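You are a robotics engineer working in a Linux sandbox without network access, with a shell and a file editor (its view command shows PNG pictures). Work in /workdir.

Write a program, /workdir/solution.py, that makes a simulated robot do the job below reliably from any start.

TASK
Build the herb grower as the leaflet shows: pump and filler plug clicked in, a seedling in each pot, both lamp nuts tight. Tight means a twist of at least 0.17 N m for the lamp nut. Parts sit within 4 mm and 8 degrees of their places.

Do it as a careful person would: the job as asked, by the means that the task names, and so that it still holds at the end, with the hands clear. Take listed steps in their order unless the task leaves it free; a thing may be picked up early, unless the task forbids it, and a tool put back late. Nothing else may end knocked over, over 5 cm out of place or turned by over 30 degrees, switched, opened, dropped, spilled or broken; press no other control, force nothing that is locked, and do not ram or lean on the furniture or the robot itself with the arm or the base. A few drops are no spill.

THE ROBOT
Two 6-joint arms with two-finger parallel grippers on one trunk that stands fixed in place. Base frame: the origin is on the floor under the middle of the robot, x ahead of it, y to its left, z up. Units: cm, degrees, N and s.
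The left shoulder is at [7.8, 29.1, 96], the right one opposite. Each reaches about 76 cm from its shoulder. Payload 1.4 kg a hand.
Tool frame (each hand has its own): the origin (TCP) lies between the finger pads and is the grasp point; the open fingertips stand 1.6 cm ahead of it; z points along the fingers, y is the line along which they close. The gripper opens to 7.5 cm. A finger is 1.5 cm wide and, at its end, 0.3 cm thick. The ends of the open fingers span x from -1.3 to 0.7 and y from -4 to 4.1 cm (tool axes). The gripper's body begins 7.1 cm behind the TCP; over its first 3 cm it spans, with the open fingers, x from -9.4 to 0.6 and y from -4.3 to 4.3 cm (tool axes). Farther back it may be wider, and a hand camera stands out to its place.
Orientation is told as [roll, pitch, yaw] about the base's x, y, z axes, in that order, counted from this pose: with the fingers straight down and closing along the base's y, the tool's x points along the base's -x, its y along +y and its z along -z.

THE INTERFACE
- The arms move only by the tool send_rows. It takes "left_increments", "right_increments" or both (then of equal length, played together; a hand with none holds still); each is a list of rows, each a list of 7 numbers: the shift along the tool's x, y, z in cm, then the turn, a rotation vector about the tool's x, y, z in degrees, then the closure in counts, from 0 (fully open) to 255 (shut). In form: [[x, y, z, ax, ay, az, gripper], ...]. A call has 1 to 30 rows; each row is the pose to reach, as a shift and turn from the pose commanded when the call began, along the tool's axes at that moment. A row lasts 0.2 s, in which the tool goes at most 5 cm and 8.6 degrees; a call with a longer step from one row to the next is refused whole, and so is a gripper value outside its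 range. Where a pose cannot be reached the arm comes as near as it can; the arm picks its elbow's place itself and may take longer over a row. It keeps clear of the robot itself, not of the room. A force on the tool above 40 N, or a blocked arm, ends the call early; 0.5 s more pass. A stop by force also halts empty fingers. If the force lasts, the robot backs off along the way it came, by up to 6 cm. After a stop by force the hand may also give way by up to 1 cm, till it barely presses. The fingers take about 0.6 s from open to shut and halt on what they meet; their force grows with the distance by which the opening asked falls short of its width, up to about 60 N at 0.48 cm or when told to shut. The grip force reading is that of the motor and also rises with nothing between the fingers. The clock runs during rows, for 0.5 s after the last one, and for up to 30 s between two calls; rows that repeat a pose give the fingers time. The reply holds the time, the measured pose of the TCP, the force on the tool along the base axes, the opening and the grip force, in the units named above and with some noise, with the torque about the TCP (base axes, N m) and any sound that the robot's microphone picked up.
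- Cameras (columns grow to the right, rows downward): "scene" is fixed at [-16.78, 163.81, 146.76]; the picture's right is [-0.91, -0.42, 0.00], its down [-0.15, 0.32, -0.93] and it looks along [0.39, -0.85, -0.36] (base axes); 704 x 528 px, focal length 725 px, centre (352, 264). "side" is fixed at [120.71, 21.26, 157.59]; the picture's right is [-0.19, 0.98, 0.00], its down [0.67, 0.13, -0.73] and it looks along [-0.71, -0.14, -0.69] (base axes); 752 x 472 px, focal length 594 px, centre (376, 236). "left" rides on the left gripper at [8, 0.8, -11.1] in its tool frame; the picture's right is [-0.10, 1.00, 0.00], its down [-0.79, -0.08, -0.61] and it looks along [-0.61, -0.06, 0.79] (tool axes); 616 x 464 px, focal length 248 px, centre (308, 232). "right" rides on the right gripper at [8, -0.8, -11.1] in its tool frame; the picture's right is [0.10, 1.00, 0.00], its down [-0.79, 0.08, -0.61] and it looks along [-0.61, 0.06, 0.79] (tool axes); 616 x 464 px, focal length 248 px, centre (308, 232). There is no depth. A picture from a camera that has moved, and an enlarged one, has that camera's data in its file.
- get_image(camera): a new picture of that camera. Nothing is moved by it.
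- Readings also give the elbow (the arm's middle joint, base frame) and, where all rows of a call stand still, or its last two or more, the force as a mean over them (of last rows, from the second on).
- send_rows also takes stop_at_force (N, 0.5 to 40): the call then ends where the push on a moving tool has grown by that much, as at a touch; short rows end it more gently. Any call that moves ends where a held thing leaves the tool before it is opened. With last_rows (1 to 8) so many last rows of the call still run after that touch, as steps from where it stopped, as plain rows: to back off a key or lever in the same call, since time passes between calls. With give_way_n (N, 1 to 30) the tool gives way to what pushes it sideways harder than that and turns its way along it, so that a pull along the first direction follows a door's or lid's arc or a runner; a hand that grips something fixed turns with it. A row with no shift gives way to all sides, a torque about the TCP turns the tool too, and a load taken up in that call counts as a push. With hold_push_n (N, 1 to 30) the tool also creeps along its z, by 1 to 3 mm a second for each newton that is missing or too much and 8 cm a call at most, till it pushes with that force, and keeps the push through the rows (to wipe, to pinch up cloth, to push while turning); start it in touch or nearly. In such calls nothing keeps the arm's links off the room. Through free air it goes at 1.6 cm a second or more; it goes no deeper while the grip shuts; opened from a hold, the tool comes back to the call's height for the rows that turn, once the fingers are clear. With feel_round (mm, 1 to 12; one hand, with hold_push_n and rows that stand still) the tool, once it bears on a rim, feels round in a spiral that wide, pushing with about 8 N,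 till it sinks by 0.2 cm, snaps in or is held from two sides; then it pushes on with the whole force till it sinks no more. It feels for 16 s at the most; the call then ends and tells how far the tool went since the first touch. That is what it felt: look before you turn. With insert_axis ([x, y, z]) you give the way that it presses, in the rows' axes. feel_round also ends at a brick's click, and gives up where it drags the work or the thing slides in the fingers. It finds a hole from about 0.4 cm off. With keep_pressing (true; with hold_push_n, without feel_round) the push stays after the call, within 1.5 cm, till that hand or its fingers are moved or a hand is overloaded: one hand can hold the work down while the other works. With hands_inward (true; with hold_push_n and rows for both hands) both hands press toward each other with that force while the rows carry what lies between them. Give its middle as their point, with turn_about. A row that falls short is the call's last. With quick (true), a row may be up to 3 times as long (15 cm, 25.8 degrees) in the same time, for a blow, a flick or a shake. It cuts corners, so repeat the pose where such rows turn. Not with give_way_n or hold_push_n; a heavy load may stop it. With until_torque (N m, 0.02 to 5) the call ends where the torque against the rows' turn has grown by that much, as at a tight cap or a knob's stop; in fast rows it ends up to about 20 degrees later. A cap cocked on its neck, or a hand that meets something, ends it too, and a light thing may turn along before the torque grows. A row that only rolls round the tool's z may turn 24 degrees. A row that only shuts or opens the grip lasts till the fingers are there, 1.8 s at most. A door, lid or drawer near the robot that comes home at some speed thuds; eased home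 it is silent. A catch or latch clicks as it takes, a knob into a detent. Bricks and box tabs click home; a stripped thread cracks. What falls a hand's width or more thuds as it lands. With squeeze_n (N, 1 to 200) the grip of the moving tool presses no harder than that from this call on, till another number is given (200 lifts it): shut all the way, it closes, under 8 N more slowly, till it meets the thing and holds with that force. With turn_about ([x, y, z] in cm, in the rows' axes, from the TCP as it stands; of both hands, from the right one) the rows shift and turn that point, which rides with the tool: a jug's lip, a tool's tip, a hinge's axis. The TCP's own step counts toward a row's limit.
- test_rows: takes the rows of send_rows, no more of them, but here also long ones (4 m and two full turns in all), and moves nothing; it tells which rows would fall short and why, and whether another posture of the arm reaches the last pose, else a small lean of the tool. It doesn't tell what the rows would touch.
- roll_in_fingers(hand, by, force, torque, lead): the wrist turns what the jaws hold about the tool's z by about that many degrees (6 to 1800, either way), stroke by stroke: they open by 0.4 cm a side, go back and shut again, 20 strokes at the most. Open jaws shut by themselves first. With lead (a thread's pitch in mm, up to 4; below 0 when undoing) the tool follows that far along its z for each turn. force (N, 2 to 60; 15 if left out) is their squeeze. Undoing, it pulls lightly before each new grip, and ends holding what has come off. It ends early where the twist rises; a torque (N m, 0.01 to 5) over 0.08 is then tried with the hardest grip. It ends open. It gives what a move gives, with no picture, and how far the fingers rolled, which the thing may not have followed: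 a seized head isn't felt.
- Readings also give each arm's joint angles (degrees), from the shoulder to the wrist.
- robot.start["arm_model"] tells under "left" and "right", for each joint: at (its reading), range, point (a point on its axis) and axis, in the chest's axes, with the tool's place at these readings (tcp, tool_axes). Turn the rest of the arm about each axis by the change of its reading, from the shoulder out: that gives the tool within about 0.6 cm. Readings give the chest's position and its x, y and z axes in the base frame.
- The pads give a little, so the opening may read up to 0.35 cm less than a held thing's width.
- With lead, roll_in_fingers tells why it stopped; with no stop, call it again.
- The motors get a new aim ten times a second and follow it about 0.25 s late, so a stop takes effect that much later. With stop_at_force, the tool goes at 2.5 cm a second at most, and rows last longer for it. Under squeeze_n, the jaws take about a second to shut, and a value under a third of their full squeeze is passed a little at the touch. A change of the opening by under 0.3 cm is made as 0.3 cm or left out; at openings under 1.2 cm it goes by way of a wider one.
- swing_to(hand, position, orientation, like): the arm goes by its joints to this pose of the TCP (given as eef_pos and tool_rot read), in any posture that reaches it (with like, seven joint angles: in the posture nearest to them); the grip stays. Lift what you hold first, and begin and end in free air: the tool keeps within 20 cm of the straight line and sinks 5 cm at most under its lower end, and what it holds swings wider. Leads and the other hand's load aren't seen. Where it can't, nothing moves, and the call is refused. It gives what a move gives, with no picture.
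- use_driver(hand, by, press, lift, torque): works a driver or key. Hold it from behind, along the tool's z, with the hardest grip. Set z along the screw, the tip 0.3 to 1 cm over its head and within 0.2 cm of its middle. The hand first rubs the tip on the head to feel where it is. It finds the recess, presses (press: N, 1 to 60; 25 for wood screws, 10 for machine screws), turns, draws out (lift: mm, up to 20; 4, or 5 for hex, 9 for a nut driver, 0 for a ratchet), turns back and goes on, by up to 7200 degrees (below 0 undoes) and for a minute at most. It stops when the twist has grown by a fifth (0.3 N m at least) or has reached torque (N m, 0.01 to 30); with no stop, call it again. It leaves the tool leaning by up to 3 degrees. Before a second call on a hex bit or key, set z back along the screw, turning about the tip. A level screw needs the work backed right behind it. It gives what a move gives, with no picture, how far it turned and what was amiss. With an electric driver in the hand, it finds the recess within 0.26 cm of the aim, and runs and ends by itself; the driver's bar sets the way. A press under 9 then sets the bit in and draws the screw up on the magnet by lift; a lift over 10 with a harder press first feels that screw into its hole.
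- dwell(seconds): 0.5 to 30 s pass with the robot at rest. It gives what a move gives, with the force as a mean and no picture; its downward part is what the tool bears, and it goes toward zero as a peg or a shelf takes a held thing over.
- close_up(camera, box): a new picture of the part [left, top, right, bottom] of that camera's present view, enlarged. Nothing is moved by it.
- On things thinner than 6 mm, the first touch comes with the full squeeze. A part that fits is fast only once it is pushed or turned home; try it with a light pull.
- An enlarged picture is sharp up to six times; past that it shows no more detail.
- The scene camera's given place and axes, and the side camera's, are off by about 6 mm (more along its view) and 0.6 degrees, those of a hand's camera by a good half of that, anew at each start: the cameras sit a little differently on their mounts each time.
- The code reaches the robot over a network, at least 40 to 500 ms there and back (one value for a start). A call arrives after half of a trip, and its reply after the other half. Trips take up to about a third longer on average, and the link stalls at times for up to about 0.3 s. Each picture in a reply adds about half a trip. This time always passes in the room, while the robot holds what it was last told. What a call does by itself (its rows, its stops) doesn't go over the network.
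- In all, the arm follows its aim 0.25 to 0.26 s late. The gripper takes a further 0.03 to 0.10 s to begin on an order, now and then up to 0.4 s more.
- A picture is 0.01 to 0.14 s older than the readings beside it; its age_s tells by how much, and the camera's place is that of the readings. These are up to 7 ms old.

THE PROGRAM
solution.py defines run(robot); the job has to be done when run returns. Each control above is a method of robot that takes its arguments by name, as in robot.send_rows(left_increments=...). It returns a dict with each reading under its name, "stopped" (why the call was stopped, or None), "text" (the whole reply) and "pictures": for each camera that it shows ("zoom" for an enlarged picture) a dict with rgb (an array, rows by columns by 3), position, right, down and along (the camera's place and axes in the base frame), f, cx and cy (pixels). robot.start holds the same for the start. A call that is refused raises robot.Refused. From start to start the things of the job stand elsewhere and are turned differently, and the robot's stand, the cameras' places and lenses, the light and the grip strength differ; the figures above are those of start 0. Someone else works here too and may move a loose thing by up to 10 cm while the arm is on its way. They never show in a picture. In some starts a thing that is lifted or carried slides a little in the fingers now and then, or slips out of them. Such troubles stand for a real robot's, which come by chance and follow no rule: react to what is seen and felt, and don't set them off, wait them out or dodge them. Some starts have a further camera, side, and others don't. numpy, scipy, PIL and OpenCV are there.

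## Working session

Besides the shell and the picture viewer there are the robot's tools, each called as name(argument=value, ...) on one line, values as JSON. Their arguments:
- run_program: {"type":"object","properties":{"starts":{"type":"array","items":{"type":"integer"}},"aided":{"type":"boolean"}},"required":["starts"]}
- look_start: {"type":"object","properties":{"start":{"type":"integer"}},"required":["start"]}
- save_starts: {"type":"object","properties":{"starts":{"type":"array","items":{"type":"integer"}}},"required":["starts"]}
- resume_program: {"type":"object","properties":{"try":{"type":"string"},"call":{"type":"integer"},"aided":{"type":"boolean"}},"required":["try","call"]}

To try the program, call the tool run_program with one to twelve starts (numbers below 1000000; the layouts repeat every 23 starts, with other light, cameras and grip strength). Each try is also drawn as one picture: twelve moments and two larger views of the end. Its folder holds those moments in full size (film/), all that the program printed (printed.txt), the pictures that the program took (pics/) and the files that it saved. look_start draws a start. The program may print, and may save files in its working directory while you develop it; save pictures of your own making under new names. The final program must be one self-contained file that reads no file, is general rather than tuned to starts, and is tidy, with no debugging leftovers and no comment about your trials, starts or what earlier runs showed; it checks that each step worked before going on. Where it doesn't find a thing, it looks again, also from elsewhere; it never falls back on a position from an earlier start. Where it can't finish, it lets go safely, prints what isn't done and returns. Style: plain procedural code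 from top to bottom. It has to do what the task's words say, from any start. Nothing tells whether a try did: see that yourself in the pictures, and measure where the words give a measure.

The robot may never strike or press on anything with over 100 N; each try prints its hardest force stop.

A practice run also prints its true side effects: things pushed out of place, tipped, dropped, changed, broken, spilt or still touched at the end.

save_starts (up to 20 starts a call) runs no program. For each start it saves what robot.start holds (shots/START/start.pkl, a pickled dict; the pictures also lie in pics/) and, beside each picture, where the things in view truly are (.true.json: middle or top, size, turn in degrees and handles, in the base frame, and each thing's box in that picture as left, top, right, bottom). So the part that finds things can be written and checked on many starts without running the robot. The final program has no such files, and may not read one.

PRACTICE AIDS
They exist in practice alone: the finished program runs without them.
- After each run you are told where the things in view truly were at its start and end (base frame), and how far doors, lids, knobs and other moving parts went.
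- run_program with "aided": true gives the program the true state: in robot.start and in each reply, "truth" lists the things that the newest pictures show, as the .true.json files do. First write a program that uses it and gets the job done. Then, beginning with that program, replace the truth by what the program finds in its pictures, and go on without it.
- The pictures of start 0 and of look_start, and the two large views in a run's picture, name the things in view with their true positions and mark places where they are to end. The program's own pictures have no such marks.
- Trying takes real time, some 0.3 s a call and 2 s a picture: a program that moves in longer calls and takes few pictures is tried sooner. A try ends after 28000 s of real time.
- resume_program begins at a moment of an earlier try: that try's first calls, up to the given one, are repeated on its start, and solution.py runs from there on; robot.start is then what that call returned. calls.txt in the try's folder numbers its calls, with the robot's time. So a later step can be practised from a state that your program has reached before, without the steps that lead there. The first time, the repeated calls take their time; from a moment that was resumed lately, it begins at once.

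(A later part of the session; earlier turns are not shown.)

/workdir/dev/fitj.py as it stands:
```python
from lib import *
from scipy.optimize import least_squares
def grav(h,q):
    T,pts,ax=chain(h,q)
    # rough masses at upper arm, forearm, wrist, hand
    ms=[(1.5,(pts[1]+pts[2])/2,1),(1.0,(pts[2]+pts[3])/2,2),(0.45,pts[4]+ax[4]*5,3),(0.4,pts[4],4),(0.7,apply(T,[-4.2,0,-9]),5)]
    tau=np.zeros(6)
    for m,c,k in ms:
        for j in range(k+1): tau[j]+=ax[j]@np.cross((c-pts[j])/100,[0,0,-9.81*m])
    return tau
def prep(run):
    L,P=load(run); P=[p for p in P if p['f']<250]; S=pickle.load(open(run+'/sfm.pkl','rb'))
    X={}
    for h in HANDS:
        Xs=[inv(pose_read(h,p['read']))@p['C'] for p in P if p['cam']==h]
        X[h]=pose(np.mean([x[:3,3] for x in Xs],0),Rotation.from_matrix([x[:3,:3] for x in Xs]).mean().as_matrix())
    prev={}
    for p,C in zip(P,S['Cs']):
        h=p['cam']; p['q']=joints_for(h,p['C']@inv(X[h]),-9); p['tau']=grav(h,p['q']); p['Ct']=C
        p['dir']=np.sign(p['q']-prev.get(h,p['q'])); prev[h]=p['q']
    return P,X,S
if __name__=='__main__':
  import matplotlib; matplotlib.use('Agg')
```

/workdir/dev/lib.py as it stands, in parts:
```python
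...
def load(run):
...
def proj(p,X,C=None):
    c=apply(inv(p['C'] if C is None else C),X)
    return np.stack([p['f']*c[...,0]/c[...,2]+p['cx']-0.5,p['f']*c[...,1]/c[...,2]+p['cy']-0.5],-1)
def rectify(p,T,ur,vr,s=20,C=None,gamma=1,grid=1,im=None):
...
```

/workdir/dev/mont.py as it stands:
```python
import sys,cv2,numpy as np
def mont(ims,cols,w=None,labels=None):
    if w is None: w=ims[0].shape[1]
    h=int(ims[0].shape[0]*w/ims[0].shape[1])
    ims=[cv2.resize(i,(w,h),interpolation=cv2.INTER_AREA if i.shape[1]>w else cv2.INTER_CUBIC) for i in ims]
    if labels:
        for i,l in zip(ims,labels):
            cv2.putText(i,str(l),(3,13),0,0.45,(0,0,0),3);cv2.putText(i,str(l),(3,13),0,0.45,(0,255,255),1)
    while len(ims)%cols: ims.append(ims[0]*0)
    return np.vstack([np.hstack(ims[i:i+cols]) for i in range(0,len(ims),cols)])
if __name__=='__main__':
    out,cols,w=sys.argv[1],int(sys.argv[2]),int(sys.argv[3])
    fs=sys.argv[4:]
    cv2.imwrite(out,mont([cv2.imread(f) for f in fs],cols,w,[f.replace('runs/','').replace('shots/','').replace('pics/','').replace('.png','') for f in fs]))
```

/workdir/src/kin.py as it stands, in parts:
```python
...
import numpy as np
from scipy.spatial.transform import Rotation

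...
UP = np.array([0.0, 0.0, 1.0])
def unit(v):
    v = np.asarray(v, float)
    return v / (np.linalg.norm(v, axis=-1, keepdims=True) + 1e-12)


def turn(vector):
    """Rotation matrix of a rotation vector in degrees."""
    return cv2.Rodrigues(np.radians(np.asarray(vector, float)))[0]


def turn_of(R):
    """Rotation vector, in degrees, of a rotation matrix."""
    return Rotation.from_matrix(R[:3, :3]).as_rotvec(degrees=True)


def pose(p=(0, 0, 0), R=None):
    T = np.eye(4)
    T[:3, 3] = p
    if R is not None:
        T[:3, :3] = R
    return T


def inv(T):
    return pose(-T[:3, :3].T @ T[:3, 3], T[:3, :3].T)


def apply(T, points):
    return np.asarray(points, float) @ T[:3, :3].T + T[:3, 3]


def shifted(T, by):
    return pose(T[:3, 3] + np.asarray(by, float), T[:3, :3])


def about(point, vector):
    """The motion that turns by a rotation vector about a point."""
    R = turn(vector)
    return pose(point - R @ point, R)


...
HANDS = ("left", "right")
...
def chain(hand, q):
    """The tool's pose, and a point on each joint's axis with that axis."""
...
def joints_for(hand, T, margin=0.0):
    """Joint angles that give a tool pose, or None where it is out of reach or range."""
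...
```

```bash
cd /workdir && cat > tmp/t.py <<'E'
import sys; sys.path.insert(0,'dev')
from fitj import *
_,XM,_=prep('runs/007_start0'); x=pickle.load(open('runs/007_start0/pba.pkl','rb'))['x']
L,P=load(8)
for p in P:
    h=p['cam']; y=x[HANDS.index(h)*30:][:30]; q=joints_for(h,p['C']@inv(XM[h]),-9); t=grav(h,q)
    p['C']=chain(h,q+y[:6]+y[6:12]*t+y[24:30]*np.tanh(t/.15)*[0,0,0,1,1,1])[0]@XM[h]@pose(y[18:21],turn(y[21:24]))
def views(c):
    o=[]
    for p in P:
        if p['f']>300:
            uv=proj(p,np.array(c)); d=p['C'][:3,3]-c
            if np.linalg.norm(uv-[308,232])<150: o.append((np.degrees(np.arcsin(unit(d)[2])),p['f']/np.linalg.norm(d),p))
    return sorted(o,key=lambda a:a[0])
ims=[];lab=[]
for c in ([48.1,51.5,76.2],[37,44.8,74.9],[43.6,36.9,77],[42.3,58.2,75.8],[64.5,39.5,76.4],[37.6,-27.7,77.3],[57.6,-10.5,75.5],[52,-2.5,78],[68,-20,76.4],[52,12.5,77]):
    v=views(c); print(c,[(int(a),int(b),p['file'][-12:-9]) for a,b,p in v])
    for a,b,p in (v[0],v[-1]): 
        ims.append((255*(cv2.imread(p['file'])[22:442,98:518]/255.)**0.7).astype(np.uint8)); lab.append(p['file'][-12:-9])
cv2.imwrite('tmp/g.png',mont(ims,5,310,lab))
pickle.dump(P,open('tmp/P8.pkl','wb'))
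E
python3 tmp/t.py
```

```text
[48.1, 51.5, 76.2] [(0, 41, '037'), (25, 33, '006'), (30, 43, '028'), (30, 10, '031'), (42, 37, '019')]
[37, 44.8, 74.9] [(5, 53, '038'), (5, 31, '041'), (39, 44, '029'), (40, 49, '020')]
[43.6, 36.9, 77] [(0, 38, '039'), (25, 43, '021'), (33, 39, '007'), (33, 23, '008')]
[42.3, 58.2, 75.8] [(1, 32, '040'), (25, 37, '030')]
[64.5, 39.5, 76.4] [(0, 13, '041'), (9, 4, '073'), (19, 14, '008'), (20, 13, '022'), (41, 12, '013')]
[37.6, -27.7, 77.3] []Traceback (most recent call last):
  File "/workdir/tmp/t.py", line 18, in <module>
    for a,b,p in (v[0],v[-1]):
                  ~^^^
IndexError: list index out of range
```

View /workdir/tmp/g.png

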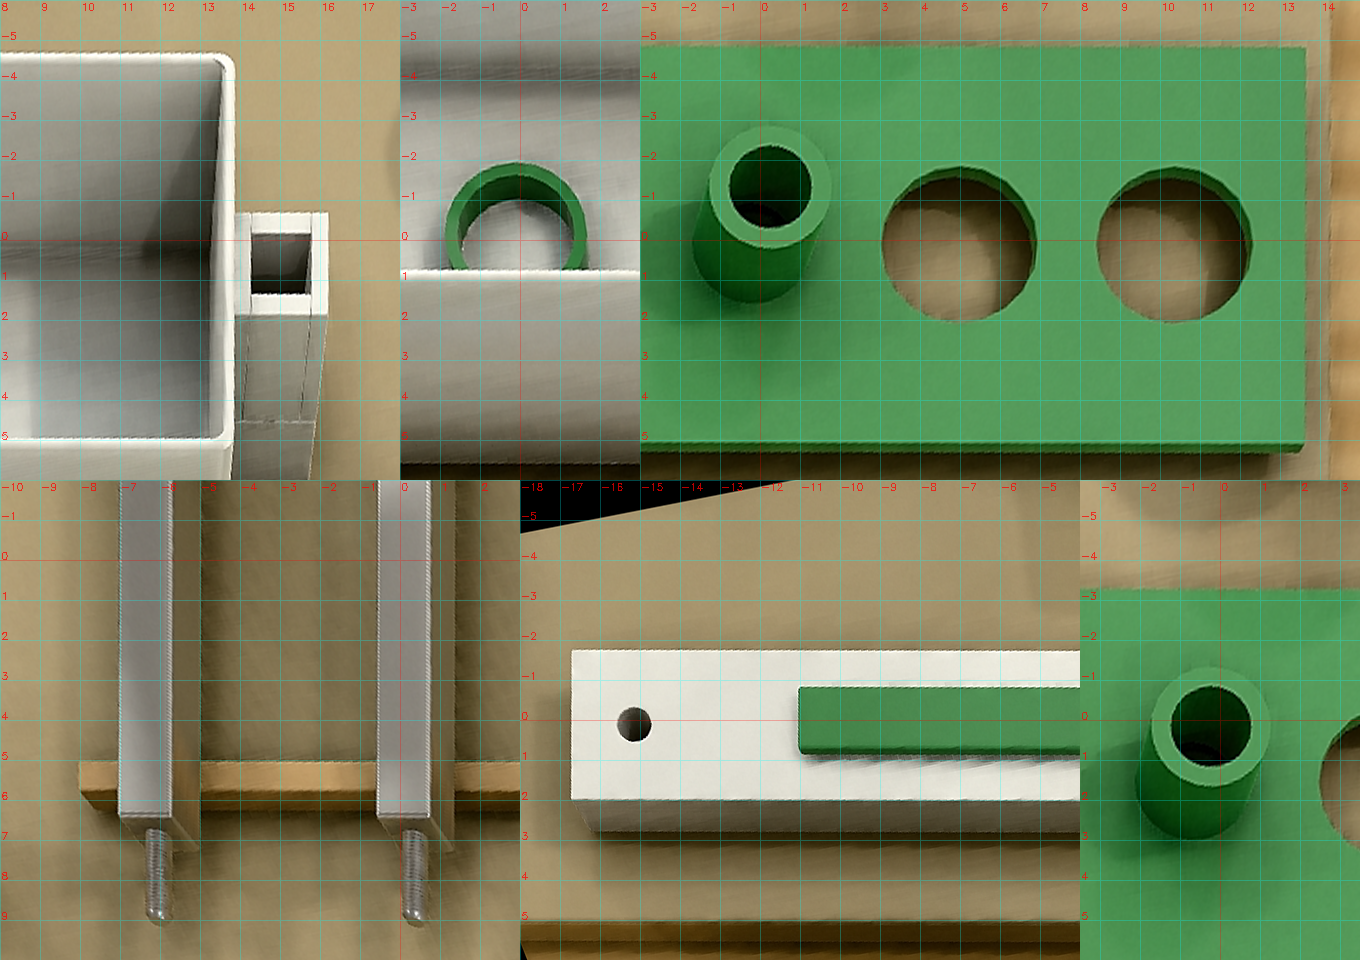

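```bash
cd /workdir && rm -f tmp/g.png && python3 - <<'E'
s=open('tmp/t.py').read()
s=s[:s.index('ims=[];lab')]+'''
pickle.dump(P,open('tmp/P8.pkl','wb'))
g=lambda n:[p for p in P if p['file'][-12:-9]==n][0]
def side(p,c,ur,vr,s):
    d=unit((np.array(c)-p['C'][:3,3])*[1,1,0]); R=np.array([np.cross(d,UP),-UP,d]).T
    return rectify(p,pose(c,R),ur,vr,s,gamma=0.7)
for c in ([41,-22,78.2],[46.2,-14.8,78.2],[66.8,-31.1,77.3],[57.6,-10.5,75.5],[52,-2.5,78],[68,-20,76.4],[52,12.5,77]): print(c,[(int(a),int(b),p['file'][-12:-9]) for a,b,p in views(c)])
a=np.hstack([side(g('038'),[37,44.8,74],(-2.5,2.5),(-5,1),60),side(g('039'),[43.6,36.9,74.9],(-3,3),(-5,1),60),side(g('041'),[59.5,39.5,74.9],(-15,-3),(-5,1),60)])
b=mont([(255*(cv2.imread(g(n)['file'])[22:442,98:518]/255.)**0.7).astype(np.uint8) for n in ('037','028','019',views([57.6,-10.5,75.5])[-1][2]['file'][-12:-9])],4,345)
cv2.imwrite('tmp/g.png',np.vstack([a,b]))
'''
open('tmp/t.py','w').write(s)
E
python3 tmp/t.py
```

```text
[41, -22, 78.2] []
[46.2, -14.8, 78.2] [(28, 16, '076'), (33, 51, '049'), (33, 19, '054')]
[66.8, -31.1, 77.3] [(22, 12, '080')]
[57.6, -10.5, 75.5] [(10, 19, '023'), (26, 36, '049'), (26, 36, '053'), (26, 13, '054'), (29, 11, '073'), (29, 52, '071'), (54, 48, '057')]
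[52, -2.5, 78] [(9, 22, '023'), (19, 11, '076'), (19, 31, '072'), (25, 30, '050'), (51, 31, '058')]
[68, -20, 76.4] [(20, 14, '051'), (20, 30, '052'), (28, 37, '081'), (28, 14, '080'), (30, 12, '073'), (30, 33, '074'), (40, 13, '066'), (40, 40, '067'), (41, 34, '060'), (41, 12, '059')]
[52, 12.5, 77] [(13, 28, '023'), (13, 24, '024'), (14, 8, '076'), (22, 28, '009'), (59, 31, '014')]
```

View /workdir/tmp/g.png

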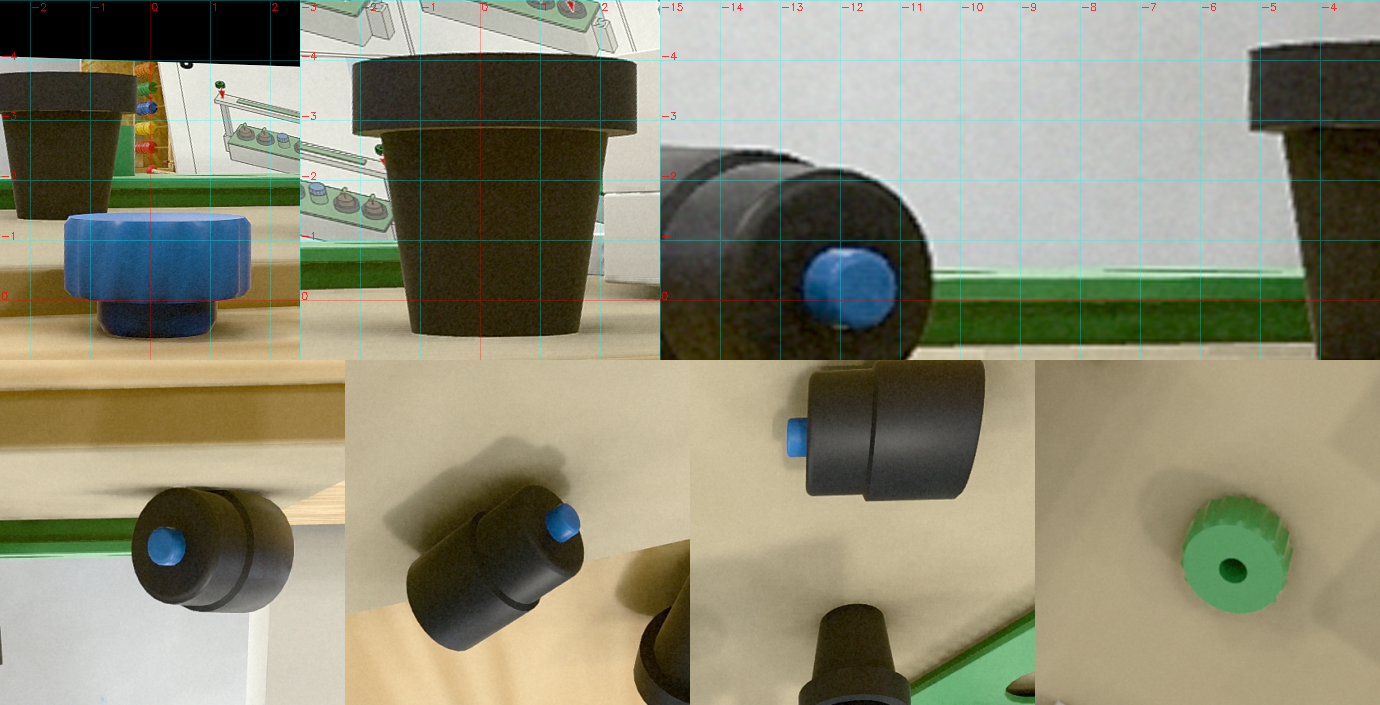

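```bash
cd /workdir && rm -f tmp/g.png && cat > tmp/t.py <<'E'
import sys; sys.path.insert(0,'dev')
from fitj import *
_,XM,_=prep('runs/007_start2'); x=pickle.load(open('runs/007_start2/pba.pkl','rb'))['x']
L,P=load('runs/007_start2')
print([(p['file'][-12:-4],p['read'][p['cam']+'_grip_width'],p['read'][p['cam']+'_grip_force']) for p in P if p['f']>300])
XZ=lambda y:pose([0,y,0],np.array([[1,0,0],[0,0,1],[0,-1,0]]).T)
YZ=lambda x:pose([x,0,0],np.array([[0,1,0],[0,0,1],[1,0,0]]).T)
ims=[]
for i,h in enumerate(HANDS):
    y=x[30*i:]; C=XM[h]@pose(y[18:21],turn(y[21:24]))
    Q=[p for p in P if p['cam']==h and p['f']<300][:29]
    im=np.mean([cv2.imread(p['file']) for p in Q],0).astype(np.uint8)
    cv2.imwrite(f'tmp/mean_{h}.png',im)
    ims.append(np.hstack([rectify(Q[0],YZ(0.6),(-8,8),(-7,2.5),45,C,0.6,im=im),rectify(Q[0],XZ(-3.75),(-6,2),(-7,2.5),45,C,0.6,im=im),rectify(Q[0],XZ(3.75),(-6,2),(-7,2.5),45,C,0.6,im=im)]))
cv2.imwrite('tmp/g.png',np.vstack(ims))
E
python3 tmp/t.py
```

```text
[('076_zoom', 7.5, 0.0), ('079_zoom', 5.7, 0.1), ('082_zoom', 4.0, 0.0), ('086_zoom', 2.2, 0.1), ('090_zoom', 0.81, 0.0), ('093_zoom', 0.0, 43.2), ('097_zoom', 7.5, 0.0), ('169_zoom', 7.5, 0.0), ('172_zoom', 5.7, 0.2), ('176_zoom', 4.0, 0.1), ('179_zoom', 2.2, 0.1), ('182_zoom', 0.81, 0.1), ('185_zoom', 0.0, 43.5), ('189_zoom', 7.5, 0.0)]
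```

View /workdir/tmp/g.png

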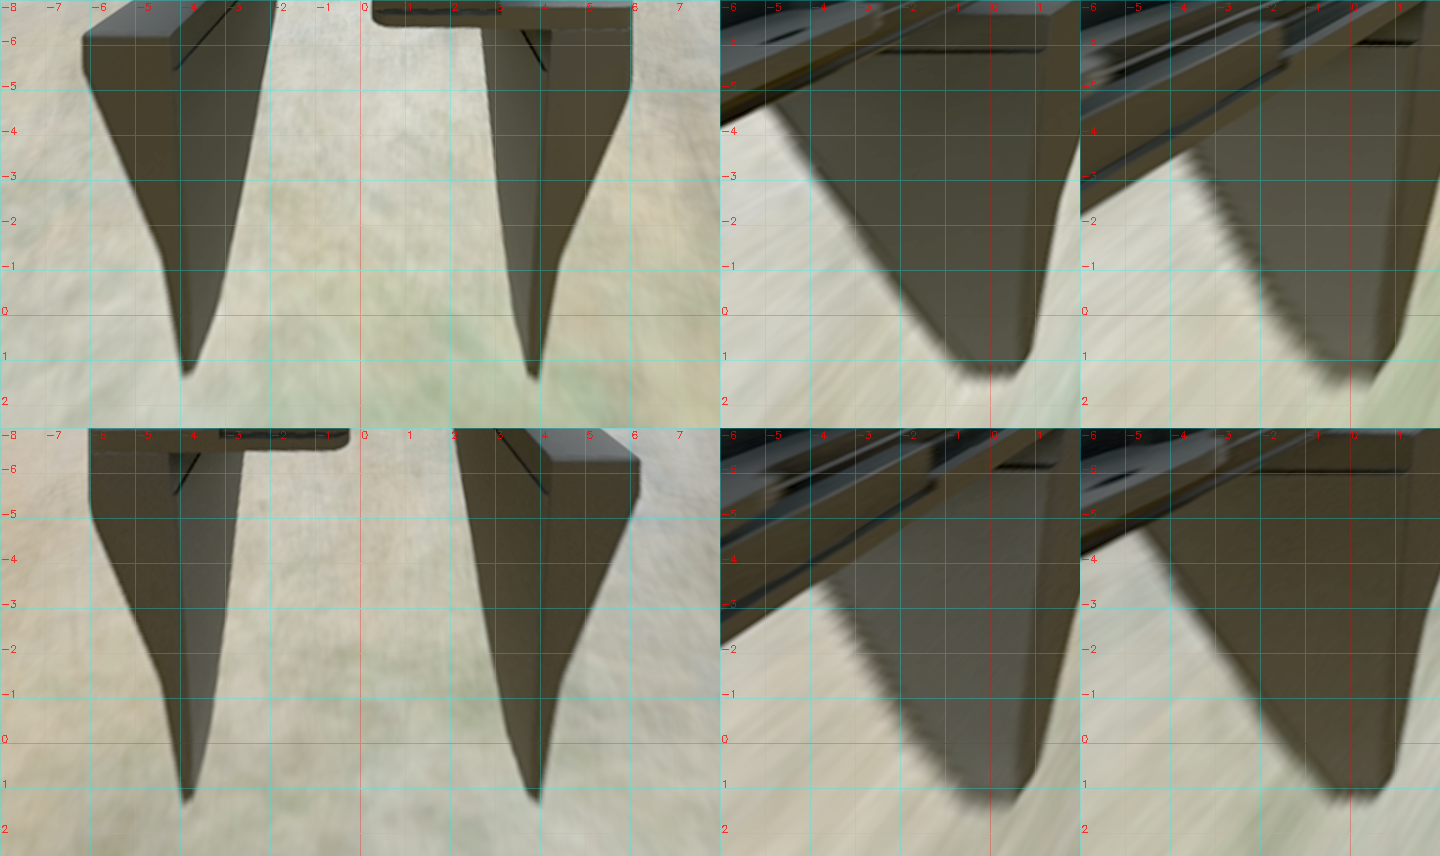

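```bash
cd /workdir && sed -i 's/^from scipy.spatial.transform import Rotation/from scipy import ndimage, sparse\nfrom scipy.sparse.csgraph import connected_components\nfrom scipy.spatial import ConvexHull\nfrom scipy.spatial.transform import Rotation/' src/kin.py && cat > src/geo.py <<'E'


# ---------------------------------------------------------------- shapes made of convex solids

OTHER, BLACK, BROWN, GREEN, BLUE, WHITE, METAL, WOOD, CARD = range(9)


def solid(points, colour=OTHER, holes=(), outlined=True):
    """The convex hull of points, less its holes: bounding planes, and edges with the normals on both sides."""
    points = np.asarray(points, float)
    hull = ConvexHull(points)
    edges = []
    for i, others in enumerate(hull.neighbors):
        for corner, j in enumerate(others):
            if i < j and hull.equations[i, :3] @ hull.equations[j, :3] < 0.99999:
                a, b = points[np.delete(hull.simplices[i], corner)]
                edges.append([a, b, hull.equations[i, :3], hull.equations[j, :3]])
    planes = np.unique(np.round(hull.equations, 6) + 0.0, axis=0)
    frame = np.array(edges)
    for hole in holes:
        for a, b, _, _ in hole["edges"]:
            depth = planes[:, :3] @ ((a + b) / 2) + planes[:, 3]
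            if depth.max() > -1e-3:
                edges.append([a, b, planes[depth.argmax(), :3], np.zeros(3)])
    middle = (points.min(0) + points.max(0)) / 2
    return dict(points=points, normals=planes[:, :3], offsets=planes[:, 3], frame=frame, colour=colour, holes=holes,
                edges=np.array(edges)[:len(edges) * outlined], middle=middle,
                radius=np.linalg.norm(points - middle, axis=1).max())


def block(half_x, half_y, low, high, x=0.0, y=0.0, bevel=0.0):
    return [(x + i * (half_x - u), y + j * (half_y - bevel + u), z)
            for i in (-1, 1) for j in (-1, 1) for u in {0.0, bevel} for z in (low, high)]


def lathe(*rings, x=0.0):
    """Points on rings, each given as (radius, height), round an upright axis."""
    around = np.arange(20) * math.pi / 10
    return [(x + 1.008 * r * math.cos(a), 1.008 * r * math.sin(a), z) for r, z in rings for a in around]


def along_edges(a, b, spacing):
    """Evenly spread points on the segments from a to b, and the segment that each lies on."""
    ends = np.cumsum(np.linalg.norm(b - a, axis=1) / spacing)
    starts = np.r_[0, ends[:-1]]
    marks = np.arange(0.5, ends[-1])
    which = np.searchsorted(ends, marks)
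    share = (marks - starts[which]) / (ends - starts)[which]
    return a[which] + (b - a)[which] * share[:, None], which


def shape(*solids):
    points = np.vstack([s["points"] for s in solids])
    middle = (points.min(0) + points.max(0)) / 2
    return dict(solids=solids, points=points, edges=np.vstack([s["edges"] for s in solids]), middle=middle,
                radius=np.linalg.norm(points - middle, axis=1).max())


def ray_span(part, origin, rays, grow=0.0):
    """Where rays enter and leave a convex solid."""
    slope = rays @ part["normals"].T
    slope[slope == 0] = 1e-9
    t = (grow - part["normals"] @ origin - part["offsets"]) / slope
    return np.where(slope < 0, t, -np.inf).max(1), np.where(slope > 0, t, np.inf).min(1)


def rays_near(part, origin, rays):
    to = part["middle"] - origin
    room = to @ to - part["radius"] ** 2
    return np.arange(len(rays)) if room < 0 else np.flatnonzero(rays @ to > math.sqrt(room))


def cast(origin, rays, bodies):
    """For unit rays from one point: the distance to the first body met, that body's index and its colour there."""
    depth, who, colour = np.full(len(rays), 1e3), np.full(len(rays), -1), np.zeros(len(rays), int)
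    for index, body in enumerate(bodies):
        R = body["T"][:3, :3]
        eye, local = (origin - body["T"][:3, 3]) @ R, rays @ R
        near = rays_near(body["shape"], eye, local)
        for part in body["shape"]["solids"] if len(near) else ():
            k = near[rays_near(part, eye, local[near])]
            if not len(k):
                continue
            enter, leave = ray_span(part, eye, local[k])
            for hole in part["holes"]:
                first, last = ray_span(hole, eye, local[k], 0.002)
                enter = np.where((first <= enter) & (enter < last), last, enter)
            hit = (enter < leave) & (enter > 0) & (enter < depth[k])
            depth[k[hit]], who[k[hit]], colour[k[hit]] = enter[hit], index, part["colour"]
    return depth, who, colour


def clearances(points, bodies, most=3.0):
    """Each point's distance to the nearest body, negative inside one, told up to `most`."""
    room = np.full(len(points), float(most))
    middle = (points.min(0) + points.max(0)) / 2
    spread = np.linalg.norm(points.max(0) - middle)
    for body in bodies:
        if np.linalg.norm(apply(body["T"], body["shape"]["middle"]) - middle) > spread + body["shape"]["radius"] + most:
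            continue
        local = (points - body["T"][:3, 3]) @ body["T"][:3, :3]
        for part in body["shape"]["solids"]:
            k = np.flatnonzero(((local - part["middle"]) ** 2).sum(1) < (part["radius"] + most) ** 2)
            if len(k):
                outside = (local[k] @ part["normals"].T + part["offsets"]).max(1)
                for hole in part["holes"]:
                    outside = np.maximum(outside, -(local[k] @ hole["walls"][:, :3].T + hole["walls"][:, 3]).max(1))
                room[k] = np.minimum(room[k], outside)
    return room


def hollow(points, floor=False):
    """An upright hole, open at the top and, unless it has a floor, at the bottom."""
    hole = solid(points)
    planes = np.c_[hole["normals"], hole["offsets"]]
    hole["walls"] = planes[(planes[:, 2] < 0.9) & ((planes[:, 2] > -0.9) | floor)]
    return hole
E
cat > src/fit.py <<'E'


# ---------------------------------------------------------------- fitting shapes to pictures

def project(view, points):
    """Pixel places and depths of points in a view."""
    C = view["eye"]["T"]
    local = (points - C[:3, 3]) @ C[:3, :3]
    depth = np.maximum(local[..., 2], 0.3)
    return view["f"] * local[..., :2] / depth[..., None] + view["centre"], local[..., 2]


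def rays_of(view, pixels):
    flat = (pixels - view["centre"]) / view["f"]
    return unit(np.c_[flat, np.ones(len(flat))]) @ view["eye"]["T"][:3, :3].T


def in_picture(view, pixels, depth, border=3):
    height, width = view["lab"].shape[:2]
    return (depth > 2) & np.all((pixels > border) & (pixels < np.array([width, height]) - 1 - border), axis=-1)


def sample(image, pixels):
    pixels = pixels.astype(np.float32)
    return cv2.remap(image, pixels[..., 0], pixels[..., 1], cv2.INTER_LINEAR, borderMode=cv2.BORDER_REPLICATE)


def outline(body, view, scene):
    """Points on the edges of a body that a view should show, with the colours expected on both sides."""
    origin = view["eye"]["T"][:3, 3]
    eye = apply(inv(body["T"]), origin)
    a, b, left, right = body["shape"]["edges"].transpose(1, 0, 2)
    sees_left, sees_right = ((eye - a) * left).sum(1) > 0, ((eye - a) * right).sum(1) > 0
    shown = (sees_left != sees_right) | (sees_left & ((left * right).sum(1) < 0.5))
    a, b = a[shown], b[shown]
    spacing = np.maximum(4 * np.linalg.norm((a + b) / 2 - eye, axis=1) / view["f"], 0.05 + body["shape"]["radius"] / 80)
    local, which = along_edges(a, b, spacing)
    points = apply(body["T"], local)
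    pixels, depth = project(view, points)
    keep = in_picture(view, pixels, depth)
    if keep.sum() < 6:
        return None
    local, points, pixels, depth, which = local[keep], points[keep], pixels[keep], depth[keep], which[keep]
    tangent = unit(project(view, points + 0.01 * unit(b - a)[which] @ body["T"][:3, :3].T)[0] - pixels)
    normal = tangent[:, ::-1] * [1, -1]
    scale = view["f"] / depth
    aside = np.maximum(1.2, 0.05 * scale)[:, None] * normal
    bodies = [body] + [other for other in scene if other is not body] + view["arms"]
    met, who, colour = [v.reshape(5, -1) for v in
                        cast(origin, rays_of(view, np.vstack([pixels + k * aside for k in (0, -1, 1, -3, 3)])), bodies)]
    distance = np.linalg.norm(points - origin, axis=1)
    covered = (who > 0) & (met < distance - 0.3) & (who >= len(bodies) - len(view["arms"]))
    keep = (met[0] > distance - 0.15) & ~covered.any(0) & (who[1:3] == 0).any(0)
    keep &= (colour[1] != colour[2]) | ~np.isin(colour[1], (BLACK, BROWN))
    if keep.sum() < 6:
        return None
    return dict(body=body, view=view, local=local[keep], pixels=pixels[keep], normal=normal[keep], scale=scale[keep],
                colours=colour[1:3, keep].T, own=(who[1:3, keep] == 0).T)


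def search_edges(line, reach):
    """Look across an outline, `reach` cm to either side, for the three likeliest edges at each point."""
    step = np.maximum(0.6, reach * line["scale"] / 14)
    steps = np.arange(-17, 18)
    across = line["pixels"][:, None] + (step[:, None] * steps)[..., None] * line["normal"][:, None]
    sideways = (line["normal"][:, ::-1] * [1, -1] * np.maximum(1.2, 0.04 * line["scale"])[:, None])[:, None]
    lab = sum(sample(line["view"]["lab"], across + k * sideways).astype(np.float32) for k in (-1, 0, 1)) / 3
    slope = np.linalg.norm((lab[:, 2:] - lab[:, :-2]) * [1, 1.5, 1], axis=2)
    before, here, after = slope[:, 1:-3], slope[:, 2:-2], slope[:, 3:-1]
    place = (steps[3:-3] + np.clip(0.5 * (after - before) / np.maximum(2 * here - before - after, 1e-3), -0.5, 0.5))
    place *= step[:, None]
    score = here ** 2 / (here ** 2 + 12.0 ** 2) * (here >= before) * (here > after) * (here > 4)
    score *= np.abs(place) < (reach * line["scale"] + 2)[:, None]
    score *= colour_agreement(line, lab)
    best = np.argsort(-score, axis=1)[:, :3]
    line["found"], line["score"] = np.take_along_axis(place, best, 1), np.take_along_axis(score, best, 1)


def fit(views, loose, scene, reaches=(0.6, 0.25, 0.1), steady=False):
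    """Move bodies, and within their doubt the cameras, till the outlines lie on the edges in the pictures.

    `loose` pairs each body with how far it may be from where it is believed to be: cm and degrees, base axes.
    Each body is given the number of outline points in view and the share of them that found an edge."""
    eyes = list({id(view["eye"]): view["eye"] for view in views}.values())
    things = [body for body, _ in loose] + eyes
    slot = {id(thing): slice(6 * i, 6 * i + 6) for i, thing in enumerate(things)}
    pivots = [body["shape"]["middle"] for body, _ in loose] + [np.zeros(3)] * len(eyes)
    doubts = [doubt for _, doubt in loose] + [(1e-3, 1e-3) if steady else eye["doubt"] for eye in eyes]
    firmness = np.concatenate([np.repeat(doubt, 6 // len(doubt)) for doubt in doubts]) ** -2.0
    moved = np.zeros(len(firmness))
    lines = []
    for reach in reaches:
        lines = [line for view in views for body, _ in loose for line in [outline(body, view, scene)] if line]
        for line in lines:
            search_edges(line, reach)
        for width in np.array([0.7, 0.5, 0.35, 0.25, 0.2]) * reach:
            H, g = np.diag(firmness), -firmness * moved
            for line in lines:
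                body, view = line["body"], line["view"]
                C = view["eye"]["T"]
                points = apply(body["T"], line["local"])
                pixels, depth = project(view, points)
                misses = line["found"] - ((pixels - line["pixels"]) * line["normal"]).sum(1)[:, None]
                trust = line["score"] / (1 + misses ** 2 / (1 + (1.5 * width * line["scale"][:, None]) ** 2)) ** 2
                pick = np.arange(len(trust)), trust.argmax(1)
                noise = np.hypot(0.6, 0.03 * line["scale"])
                line["good"] = (np.abs(misses[pick]) < 2 * noise) & (line["score"][pick] > 0.08)
                weight = trust[pick] / (2 * noise) ** 2
                pull = np.c_[view["f"] * line["normal"], -((pixels - view["centre"]) * line["normal"]).sum(1)]
                pull = pull / np.maximum(depth, 1)[:, None] @ C[:3, :3].T
                J = np.c_[pull, np.radians(np.cross(points - apply(body["T"], body["shape"]["middle"]), pull)),
                          -pull, -np.radians(np.cross(points - C[:3, 3], pull))]
                k = np.r_[slot[id(body)], slot[id(view["eye"])]]
                H[np.ix_(k, k)] += J.T @ (J * weight[:, None])
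                g[k] += J.T @ (weight * misses[pick])
            change = np.linalg.solve(H, g)
            moved += change
            for thing, pivot, step in zip(things, pivots, change.reshape(-1, 6)):
                thing["T"] = shifted(about(apply(thing["T"], pivot), step[3:]) @ thing["T"], step[:3])
    for body, _ in loose:
        good = np.concatenate([line["good"] for line in lines if line["body"] is body] + [[False]])
        body["seen"], body["match"] = len(good) - 1, good.mean()
    return lines
E
cat > dev/shapes0.py <<'E'
D0=dict(tl=13.9,tw=5.0,th=6.0,wall=0.25,tb=0.25,sx=15.2,so=1.22,si=0.75,sh=5.6,ro=1.78,ri=1.45,rh=1.05,
 dl=13.9,dw=5.0,dt=0.3,lip=0.7,lin=0.4,h1=5.2,h2=10.6,hr=1.92,nr=1.5,ni=1.02,nh=2.4,
 pb=1.35,pt=1.8,ph=3.2,pr=2.25,pH=4.3,pi=1.7,
 sb=0.95,sm=1.5,smh=2.7,st=1.5,sH=4.5,
 ur=1.4,uh=2.6,ur2=1.2,uh2=4.0,un=0.4,uH=4.5,
 fs=0.95,fh=0.6,fr=1.48,fH=1.8,
 kr=1.2,kh=1.2,ki=0.3,
 ow=0.7,ol=14.8,osr=0.3,oL=17.2,
 bl=16.8,bw=1.9,bh=1.4,bx=15.2,br=0.42,gl=11.0,gw=0.8,gh=1.6)
def shapes(D):
    class o: pass
    o.__dict__; d=type('d',(),D)
    return dict(
    tank=shape(solid(block(d.tl,d.tw,0,d.th,bevel=d.tb),WHITE,[hollow(block(d.tl-d.wall,d.tw-d.wall,0.25,d.th),True)]),
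        *[solid(block(d.so,d.so,0,d.sh,x=x),WHITE,[hollow(block(d.si,d.si,2,d.sh,x=x),True)]) for x in(-d.sx,d.sx)],
        solid(lathe((d.ro,0.25),(d.ro,d.rh)),GREEN,[hollow(lathe((d.ri,0.25),(d.ri,d.rh)))])),
    deck=shape(solid(block(d.dl,d.dw,0,d.dt),GREEN,[hollow(lathe((d.hr,0),(d.hr,d.dt),x=x)) for x in(-d.h2,-d.h1,d.h1,d.h2)]),
        solid(block(d.dl-d.lin,d.dw-d.lin,-d.lip,0),GREEN,[hollow(block(d.dl-.7,d.dw-.7,-d.lip,0))]),
        solid(lathe((d.nr,d.dt),(d.nr,d.nh)),GREEN,[hollow(lathe((d.ni,d.dt),(d.ni,d.nh)))])),
    pot=shape(solid(lathe((d.pb,0),(d.pt,d.ph)),BLACK),solid(lathe((d.pr,d.ph),(d.pr,d.pH)),BLACK,[hollow(lathe((d.pi,d.ph),(d.pi,d.pH)))])),
    seedling=shape(solid(lathe((d.sb,0),(d.sm,d.smh),(d.st,d.sH)),BROWN)),
    pump=shape(solid(lathe((d.ur,0),(d.ur,d.uh)),BLACK),solid(lathe((d.ur2,d.uh),(d.ur2,d.uh2)),BLACK),solid(lathe((d.un,d.uh2),(d.un,d.uH)),BLUE)),
    plug=shape(solid(lathe((d.fs,0),(d.fs,d.fh)),BLUE),solid(lathe((d.fr,d.fh),(d.fr,d.fH)),BLUE)),
    nut=shape(solid(lathe((d.kr,0),(d.kr,d.kh)),GREEN,[hollow(lathe((d.ki,0),(d.ki,d.kh)))])),
    post=shape(solid(block(d.ow,d.ow,0,d.ol),METAL),solid(lathe((d.osr,d.ol),(d.osr,d.oL)),METAL)),
    bar=shape(solid(block(d.bl,d.bw,0,d.bh),WHITE,[hollow(lathe((d.br,0),(d.br,d.bh),x=x)) for x in(-d.bx,d.bx)]),solid(block(d.gl,d.gw,d.bh,d.gh),GREEN)))
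def colour_agreement(line,lab): return 1
E
cat >> dev/lib.py <<'E'
def use(*fs):
    import __main__
    for f in fs: exec(compile(open('/workdir/'+f).read(),f,'exec'),__main__.__dict__)
def toview(p,eye=None):
    return dict(lab=cv2.cvtColor(cv2.GaussianBlur(cv2.imread(p['file']),(0,0),0.7),cv2.COLOR_BGR2Lab),f=p['f'],centre=np.array([p['cx'],p['cy']])-0.5,eye=eye or dict(T=p['C'].copy(),doubt=(1,1)),arms=[],p=p)
def draw(view,lines,s=1,project=None):
    import __main__
    im=cv2.resize(cv2.cvtColor(view['lab'],cv2.COLOR_Lab2BGR),None,fx=s,fy=s,interpolation=cv2.INTER_CUBIC)
    for l in lines:
        if l['view'] is view:
            px=(__main__.project(view,apply(l['body']['T'],l['local']))[0]+0.5)*s-0.5
            for q,g in zip(px,l.get('good',np.ones(len(px)))): cv2.circle(im,(int(q[0]*16),int(q[1]*16)),10,(255,255,0) if g else (0,0,255),-1,cv2.LINE_AA,4)
    return im
E
cat > dev/dims.py <<'E'
from fitj import *
import time
use('src/geo.py','src/fit.py','dev/shapes0.py')
P=pickle.load(open('tmp/P8.pkl','rb')); V=[]
for p in P: V.append(toview(p,V[-1]['eye'] if p['f']>250 else None))
S=shapes(D0)
def lying(c,yaw,tilt,h): 
    R=turn([0,0,yaw])@turn([0,tilt,0]); return pose(np.array(c)-R[:,2]*h,R)
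Z=turn([0,0,90])
B=[('tank',pose([52,12.5,74.9],Z)),('deck',pose([64.5,39.5,75.6],Z)),('bar',pose([66.8,5,74.9],Z)),('post',lying([60.6,-17.5,76.4],0,90,8.6)),('post',lying([60.6,-24,76.4],0,90,8.6)),
('pot',pose([54,43,74.9])),('pot',pose([43.6,36.9,74.9])),('pot',pose([42.2,14.3,74.9])),('pot',lying([42.3,58.2,75.8],87,75,2.15)),('plug',pose([37,44.8,74])),('nut',pose([57.6,-10.5,74.9])),
('seedling',pose([41,-22,74.9])),('seedling',pose([37.6,-27.7,74])),('seedling',pose([66.8,-31.1,74])),('pump',lying([48.1,51.5,76.2],-130,92,2.25))]
B=[dict(kind=k,T=T,T0=T,shape=S[k]) for k,T in B]
if __name__=='__main__':
    for v in V:
        if v['f']<250: v['eye']['T']=shifted(v['eye']['T'],[0.8,0,0.5])
    t=time.time()
    L=fit([v for v in V if v['f']<250],[(b,(0.003,0.003)) for b in B],B,(2,1.5,1,.6,.3,.15)); print(time.time()-t)
    for v in V:
        if v['f']<250: print(v['p']['file'][-12:],v['eye']['T'][:3,3],v['eye']['T'][:3,3]-v['p']['C'][:3,3],turn_of(v['eye']['T']@inv(v['p']['C'])))
    L=fit(V,[(b,(0.02,0.05) if b['kind'] in('tank','deck','bar','post') else (.05,1) if b['T'][2,2]>.9 else (.2,20)) for b in B],B,(.6,.4,.3,.15))
    for b in B: print(b['kind'],b['seen'],round(b['match'],2),apply(b['T'],b['shape']['middle'])-apply(b['T0'],b['shape']['middle']),b['T'][:3,2])
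    pickle.dump(([v['eye']['T'] for v in V],[b['T'] for b in B]),open('tmp/fit8.pkl','wb'))
    F=[v for v in V if v['f']<250]
    cv2.imwrite('tmp/g.png',mont([draw(F[i],L,1.25)[:400] for i in (0,1,2,7,8,10)],2))
E
python3 dev/dims.py
```

```text
5.365898847579956
005_left.png [22.5  30.87 92.03] [0.68 0.27 0.17] [ 0.07 -0.67 -0.04]
012_left.png [ 41.46  22.49 102.42] [0.47 0.18 0.38] [ 0.13 -0.84  0.03]
018_left.png [38.76 61.79 89.64] [0.85 0.15 0.37] [ 0.18 -0.84 -0.08]
027_left.png [45.96 27.57 91.12] [0.64 0.19 0.45] [-0.07 -0.57 -0.03]
033_left.png [22.71 49.81 88.24] [0.8  0.02 0.17] [ 0.01 -0.63 -0.  ]
036_left.png [19.17 49.84 76.72] [ 0.81 -0.12  0.06] [-0.18 -0.66  0.04]
044_left.png [17.66 50.03 92.86] [0.67 0.23 0.12] [ 0.09 -0.78  0.05]
48_right.png [ 22.89 -18.59  93.71] [ 0.36  0.22 -0.09] [-0.06 -1.1  -0.17]
56_right.png [ 41.46 -15.82 100.74] [0.34 0.33 0.5 ] [-0.14 -0.94 -0.03]
63_right.png [ 48.53 -24.91  94.79] [0.47 0.07 0.55] [ 0.13 -0.8  -0.29]
70_right.png [ 52.65 -34.49  89.89] [0.46 0.29 0.55] [-0.15 -0.82 -0.21]
79_right.png [44.39 -5.73 92.26] [0.52 0.11 0.69] [ 0.28 -0.43 -0.34]
84_right.png [ 22.09 -23.29  89.93] [ 0.11  0.22 -0.27] [ 0.14 -1.34 -0.11]
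86_right.png [ 17.33 -23.54  92.88] [ 0.2   0.22 -0.28] [ 0.07 -1.35 -0.38]
tank 9938 0.81 [ 0.    0.03 -0.02] [-0.  0.  1.]
deck 7031 0.91 [-0.    0.01  0.05] [ 0. -0.  1.]
bar 7069 0.92 [-0.04  0.01 -0.1 ] [-0. -0.  1.]
post 4616 0.91 [ 0.03 -0.01 -0.01] [ 1. -0.  0.]
post 3056 0.86 [ 0.02 -0.04 -0.01] [1. 0. 0.]
pot 1293 0.95 [-0.01  0.02  0.01] [-0. -0.  1.]
pot 1915 0.98 [ 0.01  0.02 -0.01] [-0.01  0.    1.  ]
pot 644 0.93 [-0.01  0.07  0.01] [0.   0.01 1.  ]
pot 761 0.92 [-0.01 -0.03  0.05] [0.24 0.93 0.26]
plug 1196 0.82 [0.   0.01 0.01] [-0.03  0.01  1.  ]
nut 2158 0.96 [-0.07  0.02 -0.01] [0.02 0.02 1.  ]
seedling 296 0.91 [-0.02 -0.04  0.22] [-0.  0.  1.]
seedling 14 0.8 [-0.   -0.    0.01] [-0.  0.  1.]
seedling 607 0.91 [-0.01 -0.06  0.25] [0. 0. 1.]
pump 1752 0.88 [ 0.01 -0.04  0.  ] [-0.84 -0.54 -0.04]
```

View /workdir/tmp/g.png

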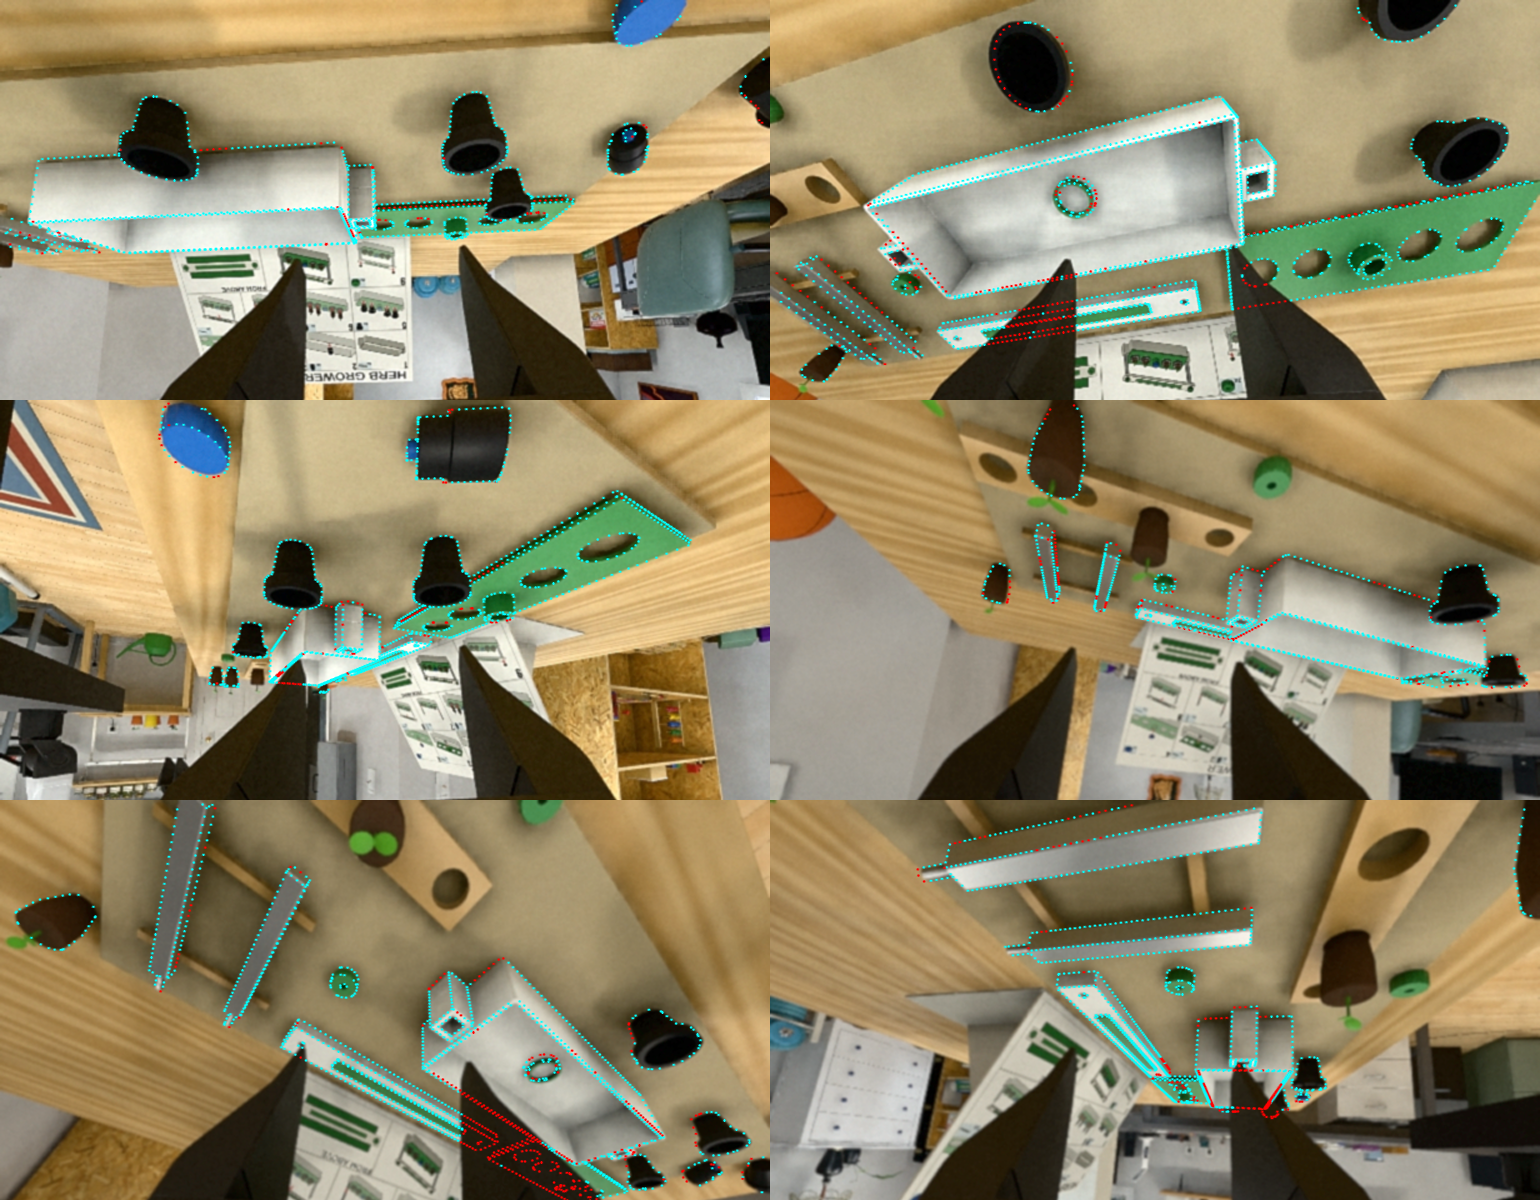

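```bash
cd /workdir && rm -f tmp/g.png && cat > dev/dims2.py <<'E'
exec(open('dev/dims.py').read().split("if __name__")[0])
Es,Bs=pickle.load(open('tmp/fit8.pkl','rb'))
for v,e in zip(V,Es): v['eye']['T']=e
for b,e in zip(B,Bs): b['T']=e if b['T'][2,2]<.9 and b['kind']!='post' else b['T0']
D=dict(D0); D.update(sH=5.0,bh=1.3); names=list(D)
for it,reach in enumerate((.4,.3,.2,.15,.1,.1)):
    S=shapes(D)
    for b in B: b['shape']=S[b['kind']]
    L=fit(V,[(b,(0.0005,0.001) if b['kind'] in('tank','deck','bar','post') else (.05,.05,.0005,.01,.01,.01) if b['T'][2,2]>.9 else (.2,20)) for b in B],B,(reach,))
    Sd=[shapes({**D,n:D[n]+1e-3}) for n in names]
    dE={}
    for k in S:
        E=S[k]['edges'][:,:2].reshape(-1,3); o=[]
        for s in Sd:
            F=s[k]['edges'][:,:2].reshape(-1,3); o.append((F[np.linalg.norm(E[:,None]-F,axis=2).argmin(1)]-E).reshape(-1,2,3)/1e-3)
        dE[k]=np.array(o)
    H=np.eye(len(names))*300; g=np.zeros(len(names))
    for l in L:
        b,v=l['body'],l['view']; a,e=b['shape']['edges'][:,0],b['shape']['edges'][:,1]
        t=np.clip(((l['local'][:,None]-a)*(e-a)).sum(2)/((e-a)**2).sum(1),0,1); k=np.linalg.norm(a+t[...,None]*(e-a)-l['local'][:,None],axis=2).argmin(1); t=t[np.arange(len(k)),k][:,None]
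        dl=dE[b['kind']][:,k,0]*(1-t)+dE[b['kind']][:,k,1]*t
        px=project(v,apply(b['T'],l['local']))[0]
        J=((project(v,apply(b['T'],l['local']+1e-3*dl))[0]-px)*l['normal']).sum(2).T/1e-3
        m=l['found']-((px-l['pixels'])*l['normal']).sum(1)[:,None]; tr=l['score']/(1+m**2/(1+(0.6*reach*l['scale'][:,None])**2))**2; pk=np.arange(len(m)),tr.argmax(1)
        w=tr[pk]/np.hypot(.6,.02*l['scale'])**2*(l['scale']>14); H+=J.T@(J*w[:,None]); g+=J.T@(w*m[pk])
    dx=np.linalg.solve(H,g)
    for n,d in zip(names,dx): D[n]+=d
sd=np.sqrt(np.diag(np.linalg.inv(H)))
print(' '.join('%s=%.2f%s'%(n,D[n],'?' if s>.01 else '') for n,s in zip(names,sd)))
g=lambda n:[v for v in V if v['p']['file'][-12:-9]==n][0]
cv2.imwrite('tmp/g.png',mont([draw(g(n),L) for n in ('058','024','014','081','072','049')],3,520))
E
time PYTHONPATH=dev python3 dev/dims2.py
```

```text
Traceback (most recent call last):
  File "/workdir/dev/dims2.py", line 1, in <module>
    exec(open('dev/dims.py').read().split("if __name__")[0])
    ~~~~^^^^^^^^^^^^^^^^^^^^^^^^^^^^^^^^^^^^^^^^^^^^^^^^^^^^
  File "<string>", line 1, in <module>
  File "/workdir/dev/fitj.py", line 1, in <module>
    from lib import *
  File "/workdir/dev/lib.py", line 3, in <module>
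    from kin import *
  File "/workdir/src/kin.py", line 2, in <module>
    import cv2
ModuleNotFoundError: No module named 'cv2'

real	0m0.127s
user	0m0.115s
sys	0m0.012s
```

View /workdir/tmp/g.png

```text
The path /workdir/tmp/g.png does not exist. Please provide a valid path.
```

```bash
cd /workdir && time OMP_NUM_THREADS=1 python3 dev/dims2.py
```

```text
tl=13.84 tw=4.93 th=6.00 wall=0.10 tb=-0.01 sx=15.16 so=1.24 si=0.76 sh=5.55 ro=1.76 ri=1.35 rh=0.82? dl=13.93 dw=5.02 dt=0.34 lip=0.72 lin=0.53 h1=5.21 h2=10.63 hr=1.94 nr=1.48 ni=0.99 nh=2.36 pb=1.35 pt=1.83 ph=3.18 pr=2.29 pH=4.28 pi=1.70? sb=0.95 sm=1.46 smh=2.83? st=1.49 sH=4.81 ur=1.38 uh=2.39 ur2=1.22 uh2=3.94 un=0.38 uH=4.45 fs=0.87 fh=0.59 fr=1.43 fH=1.79 kr=1.17 kh=1.19 ki=0.32 ow=0.68 ol=14.95 osr=0.29 oL=17.08 bl=16.77 bw=1.90 bh=1.26 bx=15.18 br=0.41 gl=10.91 gw=0.76 gh=1.53
real	1m6.798s
user	1m4.515s
sys	0m2.432s
```

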